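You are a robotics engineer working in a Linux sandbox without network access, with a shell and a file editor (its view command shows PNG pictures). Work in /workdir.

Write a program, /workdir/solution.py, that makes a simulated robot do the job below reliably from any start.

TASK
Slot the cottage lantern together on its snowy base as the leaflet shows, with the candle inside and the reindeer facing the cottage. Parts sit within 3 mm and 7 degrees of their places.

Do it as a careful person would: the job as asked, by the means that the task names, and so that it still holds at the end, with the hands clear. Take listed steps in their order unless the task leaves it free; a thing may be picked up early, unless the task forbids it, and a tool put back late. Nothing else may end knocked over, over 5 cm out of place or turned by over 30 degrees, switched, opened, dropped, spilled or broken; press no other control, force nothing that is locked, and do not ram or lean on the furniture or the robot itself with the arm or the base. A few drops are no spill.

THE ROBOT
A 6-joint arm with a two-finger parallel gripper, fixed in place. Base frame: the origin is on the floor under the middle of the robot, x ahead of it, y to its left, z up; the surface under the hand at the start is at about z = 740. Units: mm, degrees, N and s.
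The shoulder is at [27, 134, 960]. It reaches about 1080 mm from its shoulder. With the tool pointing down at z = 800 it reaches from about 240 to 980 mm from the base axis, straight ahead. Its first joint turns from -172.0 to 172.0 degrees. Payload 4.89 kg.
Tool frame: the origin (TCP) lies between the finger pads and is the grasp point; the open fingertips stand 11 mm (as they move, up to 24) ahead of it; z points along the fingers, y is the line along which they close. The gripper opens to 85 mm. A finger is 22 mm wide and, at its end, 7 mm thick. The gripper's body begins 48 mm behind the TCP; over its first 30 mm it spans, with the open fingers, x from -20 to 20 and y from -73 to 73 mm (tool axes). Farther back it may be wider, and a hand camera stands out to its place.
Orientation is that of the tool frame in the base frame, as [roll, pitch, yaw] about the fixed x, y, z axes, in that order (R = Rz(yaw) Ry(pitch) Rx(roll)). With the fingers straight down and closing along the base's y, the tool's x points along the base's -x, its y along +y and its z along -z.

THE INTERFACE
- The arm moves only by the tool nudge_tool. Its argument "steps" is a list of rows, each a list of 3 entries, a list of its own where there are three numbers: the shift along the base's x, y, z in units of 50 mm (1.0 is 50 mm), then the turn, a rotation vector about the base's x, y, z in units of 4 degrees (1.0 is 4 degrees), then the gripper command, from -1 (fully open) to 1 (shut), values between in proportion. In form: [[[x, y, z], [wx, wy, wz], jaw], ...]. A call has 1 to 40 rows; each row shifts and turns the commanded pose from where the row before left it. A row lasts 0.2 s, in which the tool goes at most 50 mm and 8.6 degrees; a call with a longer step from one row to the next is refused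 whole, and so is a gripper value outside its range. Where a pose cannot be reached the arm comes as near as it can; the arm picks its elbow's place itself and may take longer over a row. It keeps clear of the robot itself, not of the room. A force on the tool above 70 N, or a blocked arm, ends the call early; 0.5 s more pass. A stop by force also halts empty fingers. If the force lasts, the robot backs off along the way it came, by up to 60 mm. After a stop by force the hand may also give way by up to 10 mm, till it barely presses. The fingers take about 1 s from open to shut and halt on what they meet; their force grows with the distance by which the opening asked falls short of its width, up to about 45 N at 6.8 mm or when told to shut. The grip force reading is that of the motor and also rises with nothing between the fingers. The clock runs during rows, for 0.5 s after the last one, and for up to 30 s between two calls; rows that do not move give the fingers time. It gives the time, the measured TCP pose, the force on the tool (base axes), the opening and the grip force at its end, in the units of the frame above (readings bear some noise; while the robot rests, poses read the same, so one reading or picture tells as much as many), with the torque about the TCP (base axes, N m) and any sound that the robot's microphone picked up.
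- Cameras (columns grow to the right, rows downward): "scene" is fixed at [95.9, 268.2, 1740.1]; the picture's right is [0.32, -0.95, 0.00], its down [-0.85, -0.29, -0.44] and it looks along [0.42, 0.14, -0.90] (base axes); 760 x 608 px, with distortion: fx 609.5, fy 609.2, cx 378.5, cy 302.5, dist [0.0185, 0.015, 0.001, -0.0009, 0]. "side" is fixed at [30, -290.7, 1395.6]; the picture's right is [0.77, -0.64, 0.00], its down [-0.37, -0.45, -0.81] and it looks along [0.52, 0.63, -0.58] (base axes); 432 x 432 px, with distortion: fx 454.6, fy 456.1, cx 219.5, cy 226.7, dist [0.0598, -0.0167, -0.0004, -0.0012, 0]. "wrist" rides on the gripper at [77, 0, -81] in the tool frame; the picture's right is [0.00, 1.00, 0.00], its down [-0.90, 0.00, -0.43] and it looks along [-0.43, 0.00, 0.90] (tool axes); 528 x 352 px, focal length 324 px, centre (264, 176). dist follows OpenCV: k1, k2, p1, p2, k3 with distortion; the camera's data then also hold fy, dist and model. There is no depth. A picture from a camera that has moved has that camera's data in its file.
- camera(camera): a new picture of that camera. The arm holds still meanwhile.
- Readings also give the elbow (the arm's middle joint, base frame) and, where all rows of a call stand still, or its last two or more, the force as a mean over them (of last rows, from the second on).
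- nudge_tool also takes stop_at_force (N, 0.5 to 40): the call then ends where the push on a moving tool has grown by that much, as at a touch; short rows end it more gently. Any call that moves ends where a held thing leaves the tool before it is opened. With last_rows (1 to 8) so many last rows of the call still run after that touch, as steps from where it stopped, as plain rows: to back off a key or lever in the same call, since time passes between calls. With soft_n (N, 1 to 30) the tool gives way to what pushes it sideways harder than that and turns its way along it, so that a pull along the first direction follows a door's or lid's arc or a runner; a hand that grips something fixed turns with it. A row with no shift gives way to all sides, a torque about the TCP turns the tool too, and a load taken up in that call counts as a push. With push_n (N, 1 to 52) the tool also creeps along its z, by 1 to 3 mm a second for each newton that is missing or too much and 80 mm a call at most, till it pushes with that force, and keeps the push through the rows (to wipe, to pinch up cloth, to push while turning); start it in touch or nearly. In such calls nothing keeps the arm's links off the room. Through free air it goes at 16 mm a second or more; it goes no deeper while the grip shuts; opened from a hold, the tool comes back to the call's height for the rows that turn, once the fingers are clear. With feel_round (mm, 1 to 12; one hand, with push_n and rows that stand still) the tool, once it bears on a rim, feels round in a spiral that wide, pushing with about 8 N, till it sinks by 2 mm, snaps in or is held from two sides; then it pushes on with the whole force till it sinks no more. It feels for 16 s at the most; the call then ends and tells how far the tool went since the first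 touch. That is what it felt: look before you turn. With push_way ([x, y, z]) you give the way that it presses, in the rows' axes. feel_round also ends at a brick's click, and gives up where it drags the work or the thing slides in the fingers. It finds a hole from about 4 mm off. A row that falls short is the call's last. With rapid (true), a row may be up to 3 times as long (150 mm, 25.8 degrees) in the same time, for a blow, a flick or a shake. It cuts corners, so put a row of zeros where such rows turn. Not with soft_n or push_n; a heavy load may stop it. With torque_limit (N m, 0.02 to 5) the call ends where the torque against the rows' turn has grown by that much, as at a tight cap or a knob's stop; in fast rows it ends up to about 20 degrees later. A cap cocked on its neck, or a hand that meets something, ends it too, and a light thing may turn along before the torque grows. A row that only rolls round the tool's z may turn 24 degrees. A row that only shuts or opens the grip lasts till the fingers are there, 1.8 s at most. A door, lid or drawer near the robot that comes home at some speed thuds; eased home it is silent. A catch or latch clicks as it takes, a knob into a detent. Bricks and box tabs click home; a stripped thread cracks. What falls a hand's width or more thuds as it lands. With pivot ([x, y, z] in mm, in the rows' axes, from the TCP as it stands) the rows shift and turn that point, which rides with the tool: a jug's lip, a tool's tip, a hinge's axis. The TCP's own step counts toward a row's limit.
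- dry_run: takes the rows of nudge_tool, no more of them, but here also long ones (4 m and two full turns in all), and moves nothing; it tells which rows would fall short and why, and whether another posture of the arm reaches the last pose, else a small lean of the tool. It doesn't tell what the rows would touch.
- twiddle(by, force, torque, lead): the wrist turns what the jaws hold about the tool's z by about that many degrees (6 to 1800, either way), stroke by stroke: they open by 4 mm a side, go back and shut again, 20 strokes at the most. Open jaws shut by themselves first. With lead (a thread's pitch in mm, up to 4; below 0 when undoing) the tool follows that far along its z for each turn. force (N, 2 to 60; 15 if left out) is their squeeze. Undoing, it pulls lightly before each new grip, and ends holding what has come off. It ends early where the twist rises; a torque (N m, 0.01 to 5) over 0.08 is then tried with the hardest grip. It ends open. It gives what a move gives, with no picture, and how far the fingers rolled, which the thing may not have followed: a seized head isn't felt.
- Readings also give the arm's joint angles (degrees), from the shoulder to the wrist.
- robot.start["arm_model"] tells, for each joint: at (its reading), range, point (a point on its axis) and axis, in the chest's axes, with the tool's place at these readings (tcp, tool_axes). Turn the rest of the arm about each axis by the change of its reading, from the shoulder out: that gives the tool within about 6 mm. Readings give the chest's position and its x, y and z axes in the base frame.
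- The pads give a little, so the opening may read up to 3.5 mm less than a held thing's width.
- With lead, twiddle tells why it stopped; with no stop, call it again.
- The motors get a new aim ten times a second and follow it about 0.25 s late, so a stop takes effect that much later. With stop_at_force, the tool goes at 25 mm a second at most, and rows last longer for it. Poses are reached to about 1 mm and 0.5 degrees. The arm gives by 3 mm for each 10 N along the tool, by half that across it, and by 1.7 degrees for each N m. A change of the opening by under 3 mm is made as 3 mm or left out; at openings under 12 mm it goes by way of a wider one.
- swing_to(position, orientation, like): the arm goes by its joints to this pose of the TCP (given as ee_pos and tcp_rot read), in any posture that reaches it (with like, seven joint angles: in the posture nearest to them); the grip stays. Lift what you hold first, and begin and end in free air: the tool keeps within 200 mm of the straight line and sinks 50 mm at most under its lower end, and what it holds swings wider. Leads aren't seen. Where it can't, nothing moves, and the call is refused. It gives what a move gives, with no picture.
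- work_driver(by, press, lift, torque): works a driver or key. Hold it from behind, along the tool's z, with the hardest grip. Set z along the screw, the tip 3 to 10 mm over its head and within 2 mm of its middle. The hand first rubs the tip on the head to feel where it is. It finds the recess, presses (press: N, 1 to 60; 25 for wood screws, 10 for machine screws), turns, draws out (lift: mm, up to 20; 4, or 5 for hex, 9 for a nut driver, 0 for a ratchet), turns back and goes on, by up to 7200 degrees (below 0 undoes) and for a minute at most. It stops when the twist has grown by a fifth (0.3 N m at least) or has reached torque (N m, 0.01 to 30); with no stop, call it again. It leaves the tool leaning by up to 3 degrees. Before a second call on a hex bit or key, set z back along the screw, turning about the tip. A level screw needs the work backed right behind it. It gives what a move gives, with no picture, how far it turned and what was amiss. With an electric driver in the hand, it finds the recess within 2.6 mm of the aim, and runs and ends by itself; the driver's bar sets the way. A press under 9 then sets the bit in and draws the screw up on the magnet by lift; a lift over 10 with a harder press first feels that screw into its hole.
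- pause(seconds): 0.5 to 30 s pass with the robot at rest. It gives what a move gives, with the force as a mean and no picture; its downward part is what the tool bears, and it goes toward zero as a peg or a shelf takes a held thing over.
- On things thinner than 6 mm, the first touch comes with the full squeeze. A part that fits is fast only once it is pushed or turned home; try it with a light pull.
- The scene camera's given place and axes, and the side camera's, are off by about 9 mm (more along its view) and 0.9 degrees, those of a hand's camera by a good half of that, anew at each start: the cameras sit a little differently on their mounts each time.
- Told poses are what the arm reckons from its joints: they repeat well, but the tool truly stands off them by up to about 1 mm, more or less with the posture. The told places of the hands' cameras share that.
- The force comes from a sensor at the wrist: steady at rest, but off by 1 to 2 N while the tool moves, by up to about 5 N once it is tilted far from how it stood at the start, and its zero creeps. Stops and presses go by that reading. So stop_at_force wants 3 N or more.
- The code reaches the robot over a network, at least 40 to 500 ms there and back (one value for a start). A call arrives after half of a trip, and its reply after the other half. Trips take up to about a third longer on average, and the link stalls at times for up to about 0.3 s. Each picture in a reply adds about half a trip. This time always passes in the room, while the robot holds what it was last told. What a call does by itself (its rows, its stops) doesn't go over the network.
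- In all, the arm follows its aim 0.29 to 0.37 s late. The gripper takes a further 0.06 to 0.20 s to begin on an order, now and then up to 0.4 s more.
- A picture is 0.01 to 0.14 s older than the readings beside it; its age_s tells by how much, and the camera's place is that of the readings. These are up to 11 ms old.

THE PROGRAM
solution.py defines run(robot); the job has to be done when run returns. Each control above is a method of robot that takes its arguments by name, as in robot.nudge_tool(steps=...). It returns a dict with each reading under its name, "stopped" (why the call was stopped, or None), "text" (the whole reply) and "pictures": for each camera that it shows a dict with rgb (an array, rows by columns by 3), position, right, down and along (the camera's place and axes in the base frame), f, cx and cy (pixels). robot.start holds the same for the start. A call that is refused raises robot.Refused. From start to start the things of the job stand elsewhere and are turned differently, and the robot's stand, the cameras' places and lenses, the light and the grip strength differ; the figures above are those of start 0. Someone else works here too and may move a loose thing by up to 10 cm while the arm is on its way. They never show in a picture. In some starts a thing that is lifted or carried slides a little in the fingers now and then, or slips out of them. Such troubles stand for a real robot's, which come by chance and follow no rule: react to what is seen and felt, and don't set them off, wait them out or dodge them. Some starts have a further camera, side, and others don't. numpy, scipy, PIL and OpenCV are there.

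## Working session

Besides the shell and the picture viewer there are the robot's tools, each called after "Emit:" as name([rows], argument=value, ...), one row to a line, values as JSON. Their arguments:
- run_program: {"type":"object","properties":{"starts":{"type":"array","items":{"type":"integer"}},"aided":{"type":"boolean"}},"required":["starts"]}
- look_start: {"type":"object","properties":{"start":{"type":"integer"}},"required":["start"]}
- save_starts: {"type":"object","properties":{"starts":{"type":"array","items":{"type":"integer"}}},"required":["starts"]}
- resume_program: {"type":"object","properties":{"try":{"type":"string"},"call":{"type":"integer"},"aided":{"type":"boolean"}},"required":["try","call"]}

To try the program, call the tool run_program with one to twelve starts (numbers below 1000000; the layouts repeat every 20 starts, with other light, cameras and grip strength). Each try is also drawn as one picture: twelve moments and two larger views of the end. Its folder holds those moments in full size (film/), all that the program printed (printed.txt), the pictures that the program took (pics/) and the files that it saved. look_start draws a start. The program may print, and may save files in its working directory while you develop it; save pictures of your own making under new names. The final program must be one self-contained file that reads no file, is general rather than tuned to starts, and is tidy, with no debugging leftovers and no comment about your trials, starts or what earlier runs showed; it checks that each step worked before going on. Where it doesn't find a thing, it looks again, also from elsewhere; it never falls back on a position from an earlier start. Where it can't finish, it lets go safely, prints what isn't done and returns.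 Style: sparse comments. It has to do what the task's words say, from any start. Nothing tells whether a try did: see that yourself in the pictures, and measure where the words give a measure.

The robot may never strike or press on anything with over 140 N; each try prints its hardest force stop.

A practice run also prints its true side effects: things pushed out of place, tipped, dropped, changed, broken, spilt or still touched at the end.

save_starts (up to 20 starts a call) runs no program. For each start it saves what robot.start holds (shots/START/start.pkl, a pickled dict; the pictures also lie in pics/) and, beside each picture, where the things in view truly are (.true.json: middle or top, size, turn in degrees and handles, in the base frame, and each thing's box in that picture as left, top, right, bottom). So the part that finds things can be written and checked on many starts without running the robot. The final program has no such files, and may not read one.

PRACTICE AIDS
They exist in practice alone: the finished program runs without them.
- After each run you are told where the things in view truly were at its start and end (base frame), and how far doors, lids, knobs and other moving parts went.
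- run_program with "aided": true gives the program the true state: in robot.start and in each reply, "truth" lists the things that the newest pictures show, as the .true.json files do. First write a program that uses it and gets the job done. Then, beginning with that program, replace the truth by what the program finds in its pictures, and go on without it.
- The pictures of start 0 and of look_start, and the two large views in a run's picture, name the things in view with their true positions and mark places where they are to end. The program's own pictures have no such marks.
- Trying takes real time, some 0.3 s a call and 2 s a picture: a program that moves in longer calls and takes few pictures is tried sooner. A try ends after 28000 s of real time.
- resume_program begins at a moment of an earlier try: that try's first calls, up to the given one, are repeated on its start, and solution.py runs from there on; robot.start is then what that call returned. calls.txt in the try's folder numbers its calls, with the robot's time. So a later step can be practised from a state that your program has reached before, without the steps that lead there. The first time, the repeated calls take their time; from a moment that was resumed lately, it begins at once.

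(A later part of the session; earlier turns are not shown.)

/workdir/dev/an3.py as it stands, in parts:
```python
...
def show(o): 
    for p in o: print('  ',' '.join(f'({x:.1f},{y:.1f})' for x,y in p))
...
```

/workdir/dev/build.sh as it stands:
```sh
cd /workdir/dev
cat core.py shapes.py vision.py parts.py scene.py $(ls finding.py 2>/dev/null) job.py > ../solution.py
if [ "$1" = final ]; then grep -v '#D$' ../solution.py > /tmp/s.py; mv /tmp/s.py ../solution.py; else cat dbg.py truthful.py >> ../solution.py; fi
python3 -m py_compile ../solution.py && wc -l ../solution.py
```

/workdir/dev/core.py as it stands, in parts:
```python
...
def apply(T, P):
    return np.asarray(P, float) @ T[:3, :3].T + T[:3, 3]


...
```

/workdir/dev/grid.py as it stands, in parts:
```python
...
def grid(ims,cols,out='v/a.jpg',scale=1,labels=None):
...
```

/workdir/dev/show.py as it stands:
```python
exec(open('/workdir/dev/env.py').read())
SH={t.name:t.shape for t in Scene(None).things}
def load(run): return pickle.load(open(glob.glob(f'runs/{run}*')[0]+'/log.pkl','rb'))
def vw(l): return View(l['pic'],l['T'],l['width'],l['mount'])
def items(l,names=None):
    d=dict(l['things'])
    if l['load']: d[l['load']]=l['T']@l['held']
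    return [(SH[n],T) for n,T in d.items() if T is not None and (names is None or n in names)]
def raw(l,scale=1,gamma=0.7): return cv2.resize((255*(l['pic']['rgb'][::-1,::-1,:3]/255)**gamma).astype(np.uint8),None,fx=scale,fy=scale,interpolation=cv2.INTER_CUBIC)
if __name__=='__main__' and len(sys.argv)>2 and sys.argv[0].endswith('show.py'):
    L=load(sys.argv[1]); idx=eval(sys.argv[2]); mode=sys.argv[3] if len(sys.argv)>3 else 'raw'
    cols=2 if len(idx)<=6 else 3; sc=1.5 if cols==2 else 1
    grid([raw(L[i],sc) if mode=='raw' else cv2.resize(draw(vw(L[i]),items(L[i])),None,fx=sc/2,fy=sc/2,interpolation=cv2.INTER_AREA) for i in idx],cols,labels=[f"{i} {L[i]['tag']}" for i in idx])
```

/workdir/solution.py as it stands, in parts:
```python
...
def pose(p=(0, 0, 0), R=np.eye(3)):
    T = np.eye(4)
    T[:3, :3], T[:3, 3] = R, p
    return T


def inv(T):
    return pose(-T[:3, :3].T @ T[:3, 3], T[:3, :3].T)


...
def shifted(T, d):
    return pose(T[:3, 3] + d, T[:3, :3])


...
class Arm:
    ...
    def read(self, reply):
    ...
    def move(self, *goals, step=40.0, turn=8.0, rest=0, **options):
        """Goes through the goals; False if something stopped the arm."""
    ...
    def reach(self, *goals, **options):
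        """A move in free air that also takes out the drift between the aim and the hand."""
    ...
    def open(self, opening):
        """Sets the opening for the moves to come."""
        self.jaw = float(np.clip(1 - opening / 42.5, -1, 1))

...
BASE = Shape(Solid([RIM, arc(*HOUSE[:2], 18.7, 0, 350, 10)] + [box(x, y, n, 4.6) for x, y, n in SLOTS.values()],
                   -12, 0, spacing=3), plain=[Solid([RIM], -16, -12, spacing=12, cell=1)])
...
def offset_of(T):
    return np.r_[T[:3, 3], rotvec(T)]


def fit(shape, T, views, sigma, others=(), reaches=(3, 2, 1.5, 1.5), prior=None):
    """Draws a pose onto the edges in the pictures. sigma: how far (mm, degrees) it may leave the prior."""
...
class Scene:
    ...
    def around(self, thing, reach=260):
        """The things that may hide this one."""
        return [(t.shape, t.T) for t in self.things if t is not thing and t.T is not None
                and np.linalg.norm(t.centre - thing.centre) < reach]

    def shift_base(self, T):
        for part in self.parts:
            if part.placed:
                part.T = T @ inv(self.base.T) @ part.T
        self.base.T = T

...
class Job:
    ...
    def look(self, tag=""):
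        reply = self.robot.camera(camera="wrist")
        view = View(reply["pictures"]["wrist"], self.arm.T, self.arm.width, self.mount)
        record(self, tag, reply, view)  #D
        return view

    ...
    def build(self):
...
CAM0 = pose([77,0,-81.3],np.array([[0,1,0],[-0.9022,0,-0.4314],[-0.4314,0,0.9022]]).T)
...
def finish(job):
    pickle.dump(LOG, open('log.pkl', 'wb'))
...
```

View /workdir/v/a.jpg

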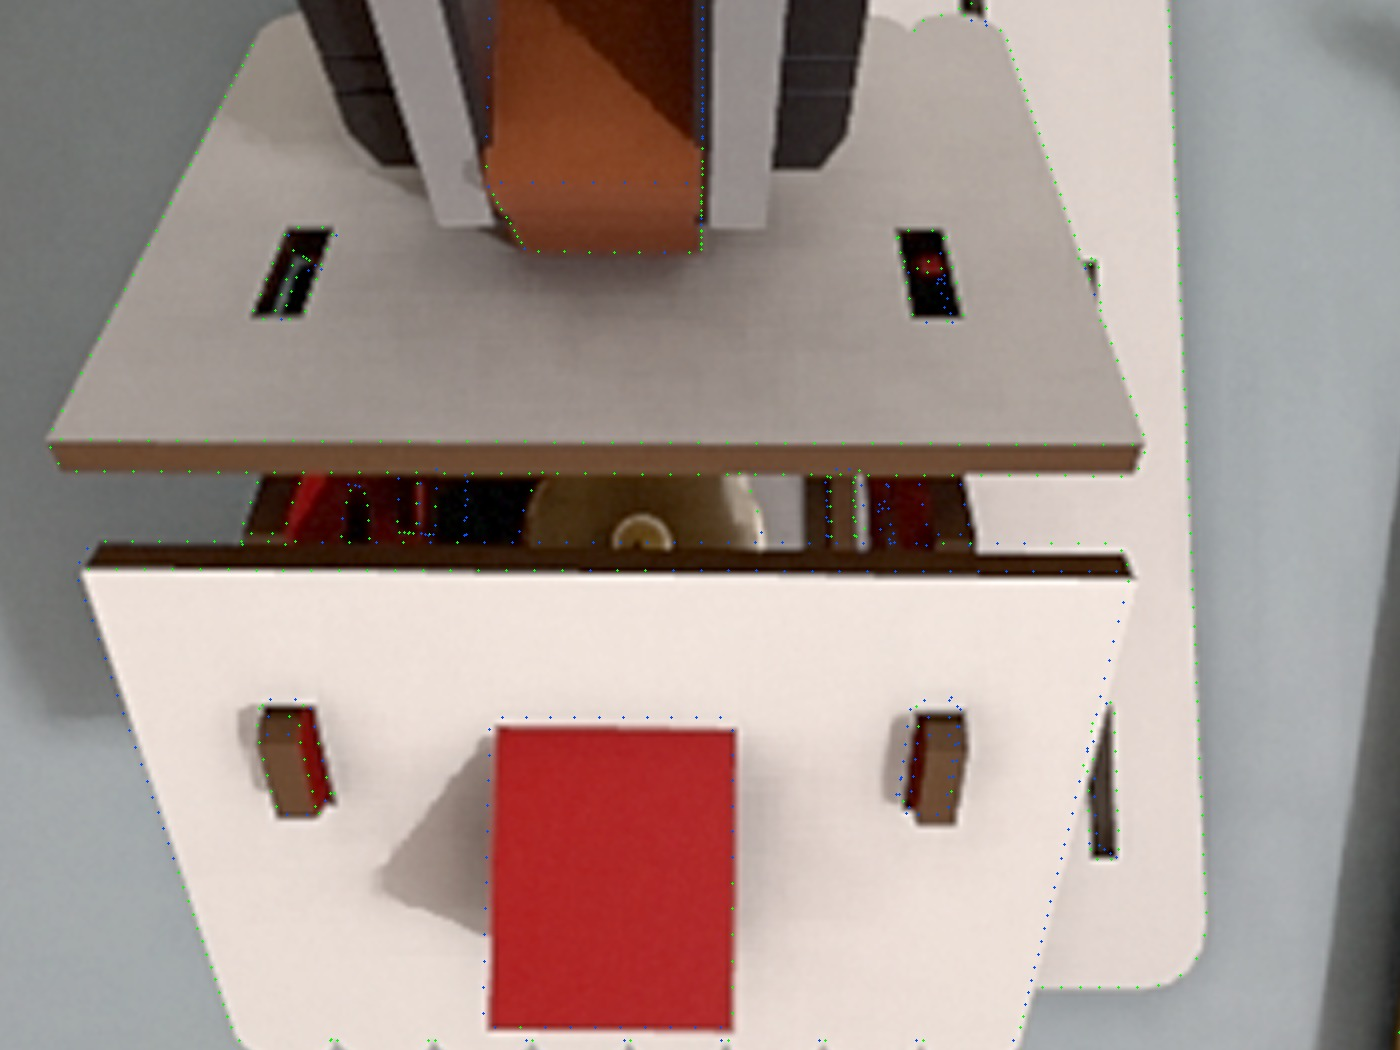

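```bash
cd /workdir && grep -n camera runs/009_start5/calls.txt | sed -n '41,44p'; cat > dev/resume.py <<'EOF'
import sys,pickle,glob,base64,subprocess
# usage: resume.py RUN PIC SCRIPT  -> solution.py that restores the job as it was at that picture
run,i,script=sys.argv[1],int(sys.argv[2]),sys.argv[3]
d=glob.glob(f'/workdir/runs/{run}*')[0]
l=dict(pickle.load(open(d+'/log.pkl','rb'))[i]); l.pop('pic'); l.pop('truth')
cams=[x.split()[0] for x in open(d+'/calls.txt') if 'camera' in x]
subprocess.run(['bash','/workdir/dev/build.sh'])
with open('/workdir/solution.py','a') as f:
    f.write(f'\nimport base64\nSTATE=pickle.loads(base64.b64decode({base64.b64encode(pickle.dumps(l))!r}))\n')
    f.write('''
def restore(robot):
    st=dict(pickle.loads(base64.b64decode(START0))); st.update({k:v for k,v in robot.start.items() if v is not None and k!='pictures'})
    class R:
        start=st
        def __getattr__(self,n): return getattr(robot,n)
    job=Job(R()); job.mount[:]=STATE['mount']; job.scene.table=STATE['table']; job.lens=CAM0
    for t in job.scene.things: t.T=STATE['things'][t.name]
    for p in job.scene.parts:
        p.placed=np.linalg.norm(p.T[:3,3]-(job.scene.base.T@p.place)[:3,3])<4
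        if p.name==STATE['load']:
            job.load=p; job.held=STATE['held']; job.grip=[g for g in p.holds if np.allclose(g.G,STATE['G'])][0]; p.placed=False
    job.arm.open(0 if job.load else STATE['width'])
    return job
''')
    s0=pickle.load(open('/workdir/shots/0/start.pkl','rb')); s0['pictures']={'wrist':{k:v for k,v in s0['pictures']['wrist'].items() if k!='rgb'}}
    f.write(f'START0={base64.b64encode(pickle.dumps(s0))!r}\n')
    f.write(open(script).read())
print('resume at call',int(cams[i])-1,d)
EOF
cat > dev/x1.py <<'EOF'
def run(robot):
    job=restore(robot); arm,scene,part=job.arm,job.scene,job.load; place=part.place
    def tool(h,aside=(0,0)): return scene.base.T@place@pose((*aside,h))@inv(job.held)
    def now(): return offset_of(inv(scene.base.T@place)@arm.T@job.held)
    for mode in ('push3','push5','zig','feel'):
      for e in (1.0,-1.2,1.5,-1.5):
        arm.reach(tool(13,(0,e)),step=2)
        v=job.look('low'); 
        m=fit(BASE,scene.base.T,[v],(5,5,.3,.05,.05,3),scene.around(scene.base),reaches=(6,4,3,2,1.5)); db=offset_of(inv(scene.base.T)@m.T); scene.shift_base(m.T)
        part.T=arm.T@job.held; m=fit(part.shape,part.T,[v],[3]*6,scene.around(part)); dh=offset_of(inv(part.T)@m.T); job.held=inv(arm.T)@m.T
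        print('base moved',db[[0,1,5]],'held',dh)
        arm.reach(tool(10,(0,e)),step=2); f0=arm.force
        arm.move(tool(-2,(0,e)),step=1,stop_at_force=3); a=now()
        T=scene.base.T@place; y,n=T[:3,1],T[:3,2]; A=arm.aim
        if a[2]>3:
            if mode.startswith('push'):
                arm.move(A,A,A,*[shifted(A,y*k) for k in (2,-2,0)],step=0.5,push_n=float(mode[4:]),push_way=(-n).tolist())
            elif mode=='zig':
                arm.move(*[shifted(A,y*k-n*h) for k,h in ((0,.8),(2,1.2),(-2,1.8),(0,2.2),(0,10))],step=0.5,stop_at_force=10)
            else:
                arm.move(A,A,push_n=8,push_way=(-n).tolist(),feel_round=2.5)
        print(mode,e,a[:3],'->',now(),'F',arm.force-f0,arm.stopped,arm.reply['clock'])
        if mode=='feel': print(arm.reply['text'][:300])
        arm.aim=arm.T.copy(); arm.move(shifted(arm.aim,n*(13-now()[2])),step=2)
    finish(job)
EOF
python3 dev/resume.py 009_start5 41 dev/x1.py
```

```text
152:152 287.3 s camera
155:155 290.2 s camera
159:159 294.6 s camera
162:162 297.9 s camera
942 ../solution.py
resume at call 154 /workdir/runs/009_start5
```

Emit:
resume_program(try="009_start5", call=154)

```text
start 5: the program ran to its end; ended at 518 s after 109 calls; force stops 0; side effects: cottage chimney roof is still touched; picture: runs/010_start5/film.png
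truly, at the start (base frame, mm): snowy base middle [569.0, 296.0, 748.0], turned 12.0 degrees; battery candle middle [559.0, -89.0, 781.0], turned -153.0 degrees; door gable middle [614.0, 552.0, 796.0], turned -88.0 degrees; window gable middle [609.0, 682.0, 796.0], turned -88.0 degrees; side wall middle [557.0, 680.0, 772.0], turned -88.0 degrees; side wall middle [562.0, 550.0, 772.0], turned -88.0 degrees; dormer roof middle [452.0, 664.0, 766.0], turned -7.0 degrees; chimney roof middle [490.0, 538.0, 772.0], turned -2.0 degrees; tabbed fir half middle [620.0, 118.0, 787.0], turned -90.0 degrees; pointed fir half middle [620.0, 30.0, 789.0], turned -90.0 degrees; reindeer middle [620.0, -55.0, 783.0], turned -90.0 degrees; picket fence middle [550.0, 80.0, 764.0], turned -90.0 degrees; picket fence middle [550.0, -20.0, 764.0], turned -90.0 degrees; garden board middle [550.0, 30.0, 747.0], turned -90.0 degrees
truly, at the end (base frame, mm): snowy base middle [564.0, 295.0, 748.0], turned 12.0 degrees; battery candle middle [529.0, 306.0, 770.0], turned -140.0 degrees; door gable middle [535.0, 275.0, 797.0], turned 12.0 degrees; window gable middle [522.0, 338.0, 797.0], turned 12.0 degrees; side wall middle [566.0, 315.0, 785.0], turned 102.0 degrees; side wall middle [491.0, 299.0, 785.0], turned 102.0 degrees; dormer roof middle [491.0, 298.0, 832.0], turned 12.0 degrees; chimney roof middle [576.0, 316.0, 844.0], turned 12.0 degrees; tabbed fir half middle [620.0, 118.0, 787.0], turned -90.0 degrees; pointed fir half middle [620.0, 30.0, 789.0], turned -90.0 degrees; reindeer middle [620.0, -55.0, 783.0], turned -90.0 degrees; picket fence middle [550.0, 80.0, 764.0], turned -90.0 degrees; picket fence middle [550.0, -20.0, 764.0], turned -90.0 degrees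; cottage lantern leaflet middle [859.0, 368.0, 873.0], turned -101.0 degrees; garden board middle [550.0, 30.0, 747.0], turned -90.0 degrees; wall board middle [529.0, 614.0, 747.0], turned -88.0 degrees
 line, as far along as the tool got 404.3
#10 low base moved [-0.   0.1  0. ] held [ 0.1  0.3 -0.   0.1 -0.   0. ]
zig 1.5 [-0.9  1.   7.9] -> [-0.5  0.7 -0.1  0.1 -0.2 -0.2] F [3.4 0.7 7.1] None 419.6
#11 low base moved [-0.2  0.2  0. ] held [-0.   0.1  0.1  0.  -0.   0.1]
zig -1.5 [-0.1 -1.5  8.2] -> [ 0.3 -1.3  8.1  0.1 -0.1  0.4] F [ 0.7 -0.7  0.9] stopped in row 27: the force on the tool changed by as much as was asked; the commanded pose now lies on the row's line, as far along as the tool got 433.4
#12 low base moved [-0.2 -0.1  0. ] held [-0.2 -0.1  0.  -0.  -0.   0. ]
feel 1.0 [0.4 1.7 8.2] -> [-0.6  0.8  7.2 -0.2  0.  -1.4] F [5.6 0.2 5.2] None 456.5
clock: 456.5
ee_pos: [576.7, 317.6, 870.2]
tcp_rot: [-179.0, -19.9, -169.6]
force: [6.7, 0.8, 5.7]
mean force: [6.16, 1.25, 6.2]
ft_torque: [-0.01, 0.08, -0.03]
width: 18.0
gripper_force: 38.4
joint angles: [18.2, 33.1, 0.0, 85.0, 98.2, 88.4, 7.3]
elbow: [277.9, 78.8, 1315.9]
joints allow a turn abo
#13 low base moved [-1.2  0.1  0.1] held [ 0.4  0.1 -0.1  0.1  0.  -0.1]
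feel -1.2 [-0.  -1.6  8. ] -> [-0.9 -1.2  7.   0.  -0.7 -1. ] F [5.4 0.8 6.3] None 482.1
clock: 482.1
ee_pos: [574.8, 315.0, 870.7]
tcp_rot: [-179.4, -19.1, -169.1]
force: [6.9, 1.4, 6.3]
mean force: [5.96, 1.3, 6.14]
ft_torque: [-0.05, 0.12, -0.03]
width: 18.0
gripper_force: 39.0
joint angles: [17.9, 32.3, 0.0, 86.2, 99.4, 88.3, 6.7]
elbow: [274.1, 77.1, 1319.1]
joints allow a turn abo
#14 low base moved [-1.4 -0.1  0.1] held [-0.3 -0.1  0.1 -0.1  0.1 -0. ]
feel 1.5 [0.3 1.7 0.5] -> [ 0.3  1.7  0.5 -0.1 -0.1  0. ] F [-0.5 -0.2  1. ] stopped in row 12: the force on the tool changed by as much as was asked; the commanded pose now lies on the row's line, as far along as the tool got 491.0
clock: 491.0
ee_pos: [570.2, 316.7, 864.6]
tcp_rot: [179.9, -19.7, -168.0]
force: [0.8, 0.1, 1.1]
ft_torque: [-0.08, 0.11, -0.01]
width: 18.0
gripper_force: 38.8
joint angles: [18.1, 32.5, 0.0, 86.8, 99.8, 87.8, 5.7]
elbow: [274.9, 78.0, 1318.1]
joints allow a turn about the tool's z of: [170.0, -18
#15 low base moved [ 0. -0. -0.] held [-0.2 -0.2 -0.  -0.1  0.  -0. ]
feel -1.5 [-0.5 -0.8  8. ] -> [-1.4 -1.1  7.2 -0.2 -0.3 -1.2] F [5.8 1.2 6.8] None 516.2
clock: 516.2
ee_pos: [573.7, 315.1, 870.8]
tcp_rot: [-179.3, -19.5, -169.2]
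force: [6.9, 1.4, 7.0]
mean force: [5.96, 1.15, 6.26]
ft_torque: [-0.07, 0.01, 0.01]
width: 18.0
gripper_force: 38.9
joint angles: [17.9, 32.3, 0.0, 86.1, 99.1, 88.3, 6.8]
elbow: [274.0, 77.0, 1319.0]
joints allow a turn abo
```

```bash
cd /workdir && grep -E "^(#|push|zig|feel)" runs/010_start5/printed.txt | cut -c1-170
```

```text
#0 low base moved [ 0.1 -0.2 -0.2] held [-0.1 -0.2 -0.2 -0.2  0.1 -0.1]
push3 1.0 [-0.3  2.   8.3] -> [-0.3  1.8  8.1  0.  -0.3  0.1] F [ 0.7 -0.1  0.3] None 300.0
#1 low base moved [-0.1  0.1  0.2] held [ 0.4  0.1 -0.3  0.1 -0.   0.1]
push3 -1.2 [-0.  -1.5  7.8] -> [ 0.  -1.7  7.7  0.1  0.1  0. ] F [1.6 0.5 2.5] None 310.4
#2 low base moved [-0.1 -0.1 -0. ] held [-0.1 -0.1  0.3 -0.1  0.  -0. ]
push3 1.5 [-0.4  1.7  7.8] -> [ 0.2  2.2  7.9 -0.1  0.2 -0. ] F [1.3 0.3 3.4] None 321.3
#3 low base moved [-0.3 -0.1 -0. ] held [-0.2 -0.2 -0.3 -0.   0.  -0.1]
push3 -1.5 [-0.7 -1.   8.2] -> [-0.2 -1.5  8.1 -0.  -0.3 -0. ] F [ 1.3 -0.4  1.4] None 331.6
#4 low base moved [0.  0.2 0. ] held [-0.1  0.3  0.1  0.1 -0.   0.1]
push5 1.0 [-0.4  0.8  0.2] -> [-0.4  0.8  0.2  0.2 -0.3  0.1] F [0.6 0.1 0.5] stopped in row 13: the force on the tool changed by as much as was asked; the commanded pose
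#5 low base moved [ 0.1 -0.2 -0. ] held [ 0.2 -0.1  0.3 -0.2  0.  -0. ]
push5 -1.2 [ 0.2 -1.4  8.5] -> [ 0.1 -1.2  8.2 -0.   0.3 -0.2] F [1.5 0.4 2.2] None 354.2
#6 low base moved [-0.2  0.2  0. ] held [-0.2  0.  -0.3  0.2 -0.   0.1]
push5 1.5 [0.2 2.  8.2] -> [-0.   1.9  8.1 -0.  -0.1 -0.1] F [3.3 0.5 2.6] None 365.9
#7 low base moved [-0.  -0.2 -0. ] held [ 0.3 -0.1  0.2 -0.1  0.  -0.1]
push5 -1.5 [-0.1 -1.   8.3] -> [-0.2 -1.3  8.2 -0.1 -0.2  0.2] F [3.4 0.9 2.8] None 378.4
#8 low base moved [-0.3  0.1  0. ] held [-0.4 -0.2 -0.1  0.  -0.  -0. ]
zig 1.0 [-0.1  1.2  8.2] -> [ 0.3  1.1  8.   0.1 -0.2 -0. ] F [1.7 0.2 2. ] stopped in row 26: the force on the tool changed by as much as was asked; the commanded pose n
#9 low base moved [-0.2 -0.1 -0. ] held [ 0.1  0.  -0.1  0.1  0.   0.1]
zig -1.2 [-0.5 -1.2  8.2] -> [-0.6 -1.3  8.3 -0.3  0.  -0. ] F [ 0.9 -0.2  2. ] stopped in row 26: the force on the tool changed by as much as was asked; the commanded po
#10 low base moved [-0.   0.1  0. ] held [ 0.1  0.3 -0.   0.1 -0.   0. ]
zig 1.5 [-0.9  1.   7.9] -> [-0.5  0.7 -0.1  0.1 -0.2 -0.2] F [3.4 0.7 7.1] None 419.6
#11 low base moved [-0.2  0.2  0. ] held [-0.   0.1  0.1  0.  -0.   0.1]
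zig -1.5 [-0.1 -1.5  8.2] -> [ 0.3 -1.3  8.1  0.1 -0.1  0.4] F [ 0.7 -0.7  0.9] stopped in row 27: the force on the tool changed by as much as was asked; the commanded po
#12 low base moved [-0.2 -0.1  0. ] held [-0.2 -0.1  0.  -0.  -0.   0. ]
feel 1.0 [0.4 1.7 8.2] -> [-0.6  0.8  7.2 -0.2  0.  -1.4] F [5.6 0.2 5.2] None 456.5
#13 low base moved [-1.2  0.1  0.1] held [ 0.4  0.1 -0.1  0.1  0.  -0.1]
feel -1.2 [-0.  -1.6  8. ] -> [-0.9 -1.2  7.   0.  -0.7 -1. ] F [5.4 0.8 6.3] None 482.1
#14 low base moved [-1.4 -0.1  0.1] held [-0.3 -0.1  0.1 -0.1  0.1 -0. ]
feel 1.5 [0.3 1.7 0.5] -> [ 0.3  1.7  0.5 -0.1 -0.1  0. ] F [-0.5 -0.2  1. ] stopped in row 12: the force on the tool changed by as much as was asked; the commanded pose 
#15 low base moved [ 0. -0. -0.] held [-0.2 -0.2 -0.  -0.1  0.  -0. ]
feel -1.5 [-0.5 -0.8  8. ] -> [-1.4 -1.1  7.2 -0.2 -0.3 -1.2] F [5.8 1.2 6.8] None 516.2
```

```bash
cd /workdir && cat > dev/t7.py <<'EOF'
exec(open('/workdir/dev/show.py').read())
L=load('009_start5'); L4=load('009_start4')
grid([raw(L[35],1.5),raw(L[40],1.5),raw(L[15],1.5),raw(L[16],1.5),raw(L4[15],1.5),raw(L4[16],1.5)],2,labels=['dormer high','chimney high','gable high','gable low','slid high','slid low'])
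for LL,idx in ((L,(15,16,20,21,25,26,30,31)),(L4,(15,16,17,18))):
  for i in idx:
    l=LL[i]; v=vw(l); n=l['load']; T=l['T']@l['held']; oth=[(SH[k],X) for k,X in l['things'].items() if k!=n]
    tr=[t for t in l['truth'] if n.split()[-1] in t['name'] and np.linalg.norm(t['centre']-apply(T,SH[n].middle))<15]
    res=[]
    for dz in np.arange(2,-12,-1.):
        m=fit(SH[n],T@pose((0,0,dz)),[v],(.3,.3,.5,.3,.2,.3),oth,reaches=(1.5,1.5)); res.append(m.share)
    print(i,n,[ (apply(inv(T),t['centre'])-SH[n].middle,t['tilt']) for t in tr],(np.array(res)*100).astype(int))
EOF
python3 dev/t7.py
```

```text
15 door gable [(array([0.1, 0.1, 0.4]), 0)] [81 81 82 83 83 78 79 75 72 70 68 63 64 64]
16 door gable [(array([0.4, 0.3, 0.3]), 1)] [72 72 77 78 69 70 64 66 64 63 61 59 59 57]
20 window gable [(array([-0.2,  0.5, -0.1]), 0)] [72 74 79 79 79 76 78 73 68 65 64 63 58 57]
21 window gable [(array([ 0.6,  0.1, -0.7]), 0)] [75 74 80 79 73 75 75 72 66 63 61 59 55 52]
25 left wall [(array([-0.6, -0.2, -0. ]), 0)] [75 74 82 85 84 76 57 53 43 45 45 44 46 44]
26 left wall [(array([-0.4,  0. ,  0.5]), 0)] [31 19 32 36 32 34 34 34 30 31 33 32 34 31]
30 right wall [(array([ 0.1, -0.2, -0.6]), 0)] [81 84 87 84 82 66 58 53 47 47 42 45 41 41]
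31 right wall [(array([0.1, 0.3, 0. ]), 0)] [82 85 79 60 48 45 43 42 43 43 40 41 40 37]
15 door gable [(array([-0.2,  0.2, -6.5]), 0)] [37 33 33 36 36 45 45 49 46 41 38 40 30 32]
16 door gable [(array([-0.4,  0.2, -6.1]), 0)] [63 67 65 65 66 70 67 78 77 73 69 72 63 61]
17 door gable [(array([ 0.3, -0.1, -6.4]), 0)] [57 56 59 66 67 68 71 77 79 75 67 68 66 63]
18 door gable [(array([ 0.2,  0.1, -6.6]), 0)] [59 68 61 61 68 71 66 74 78 74 65 69 64 67]
```

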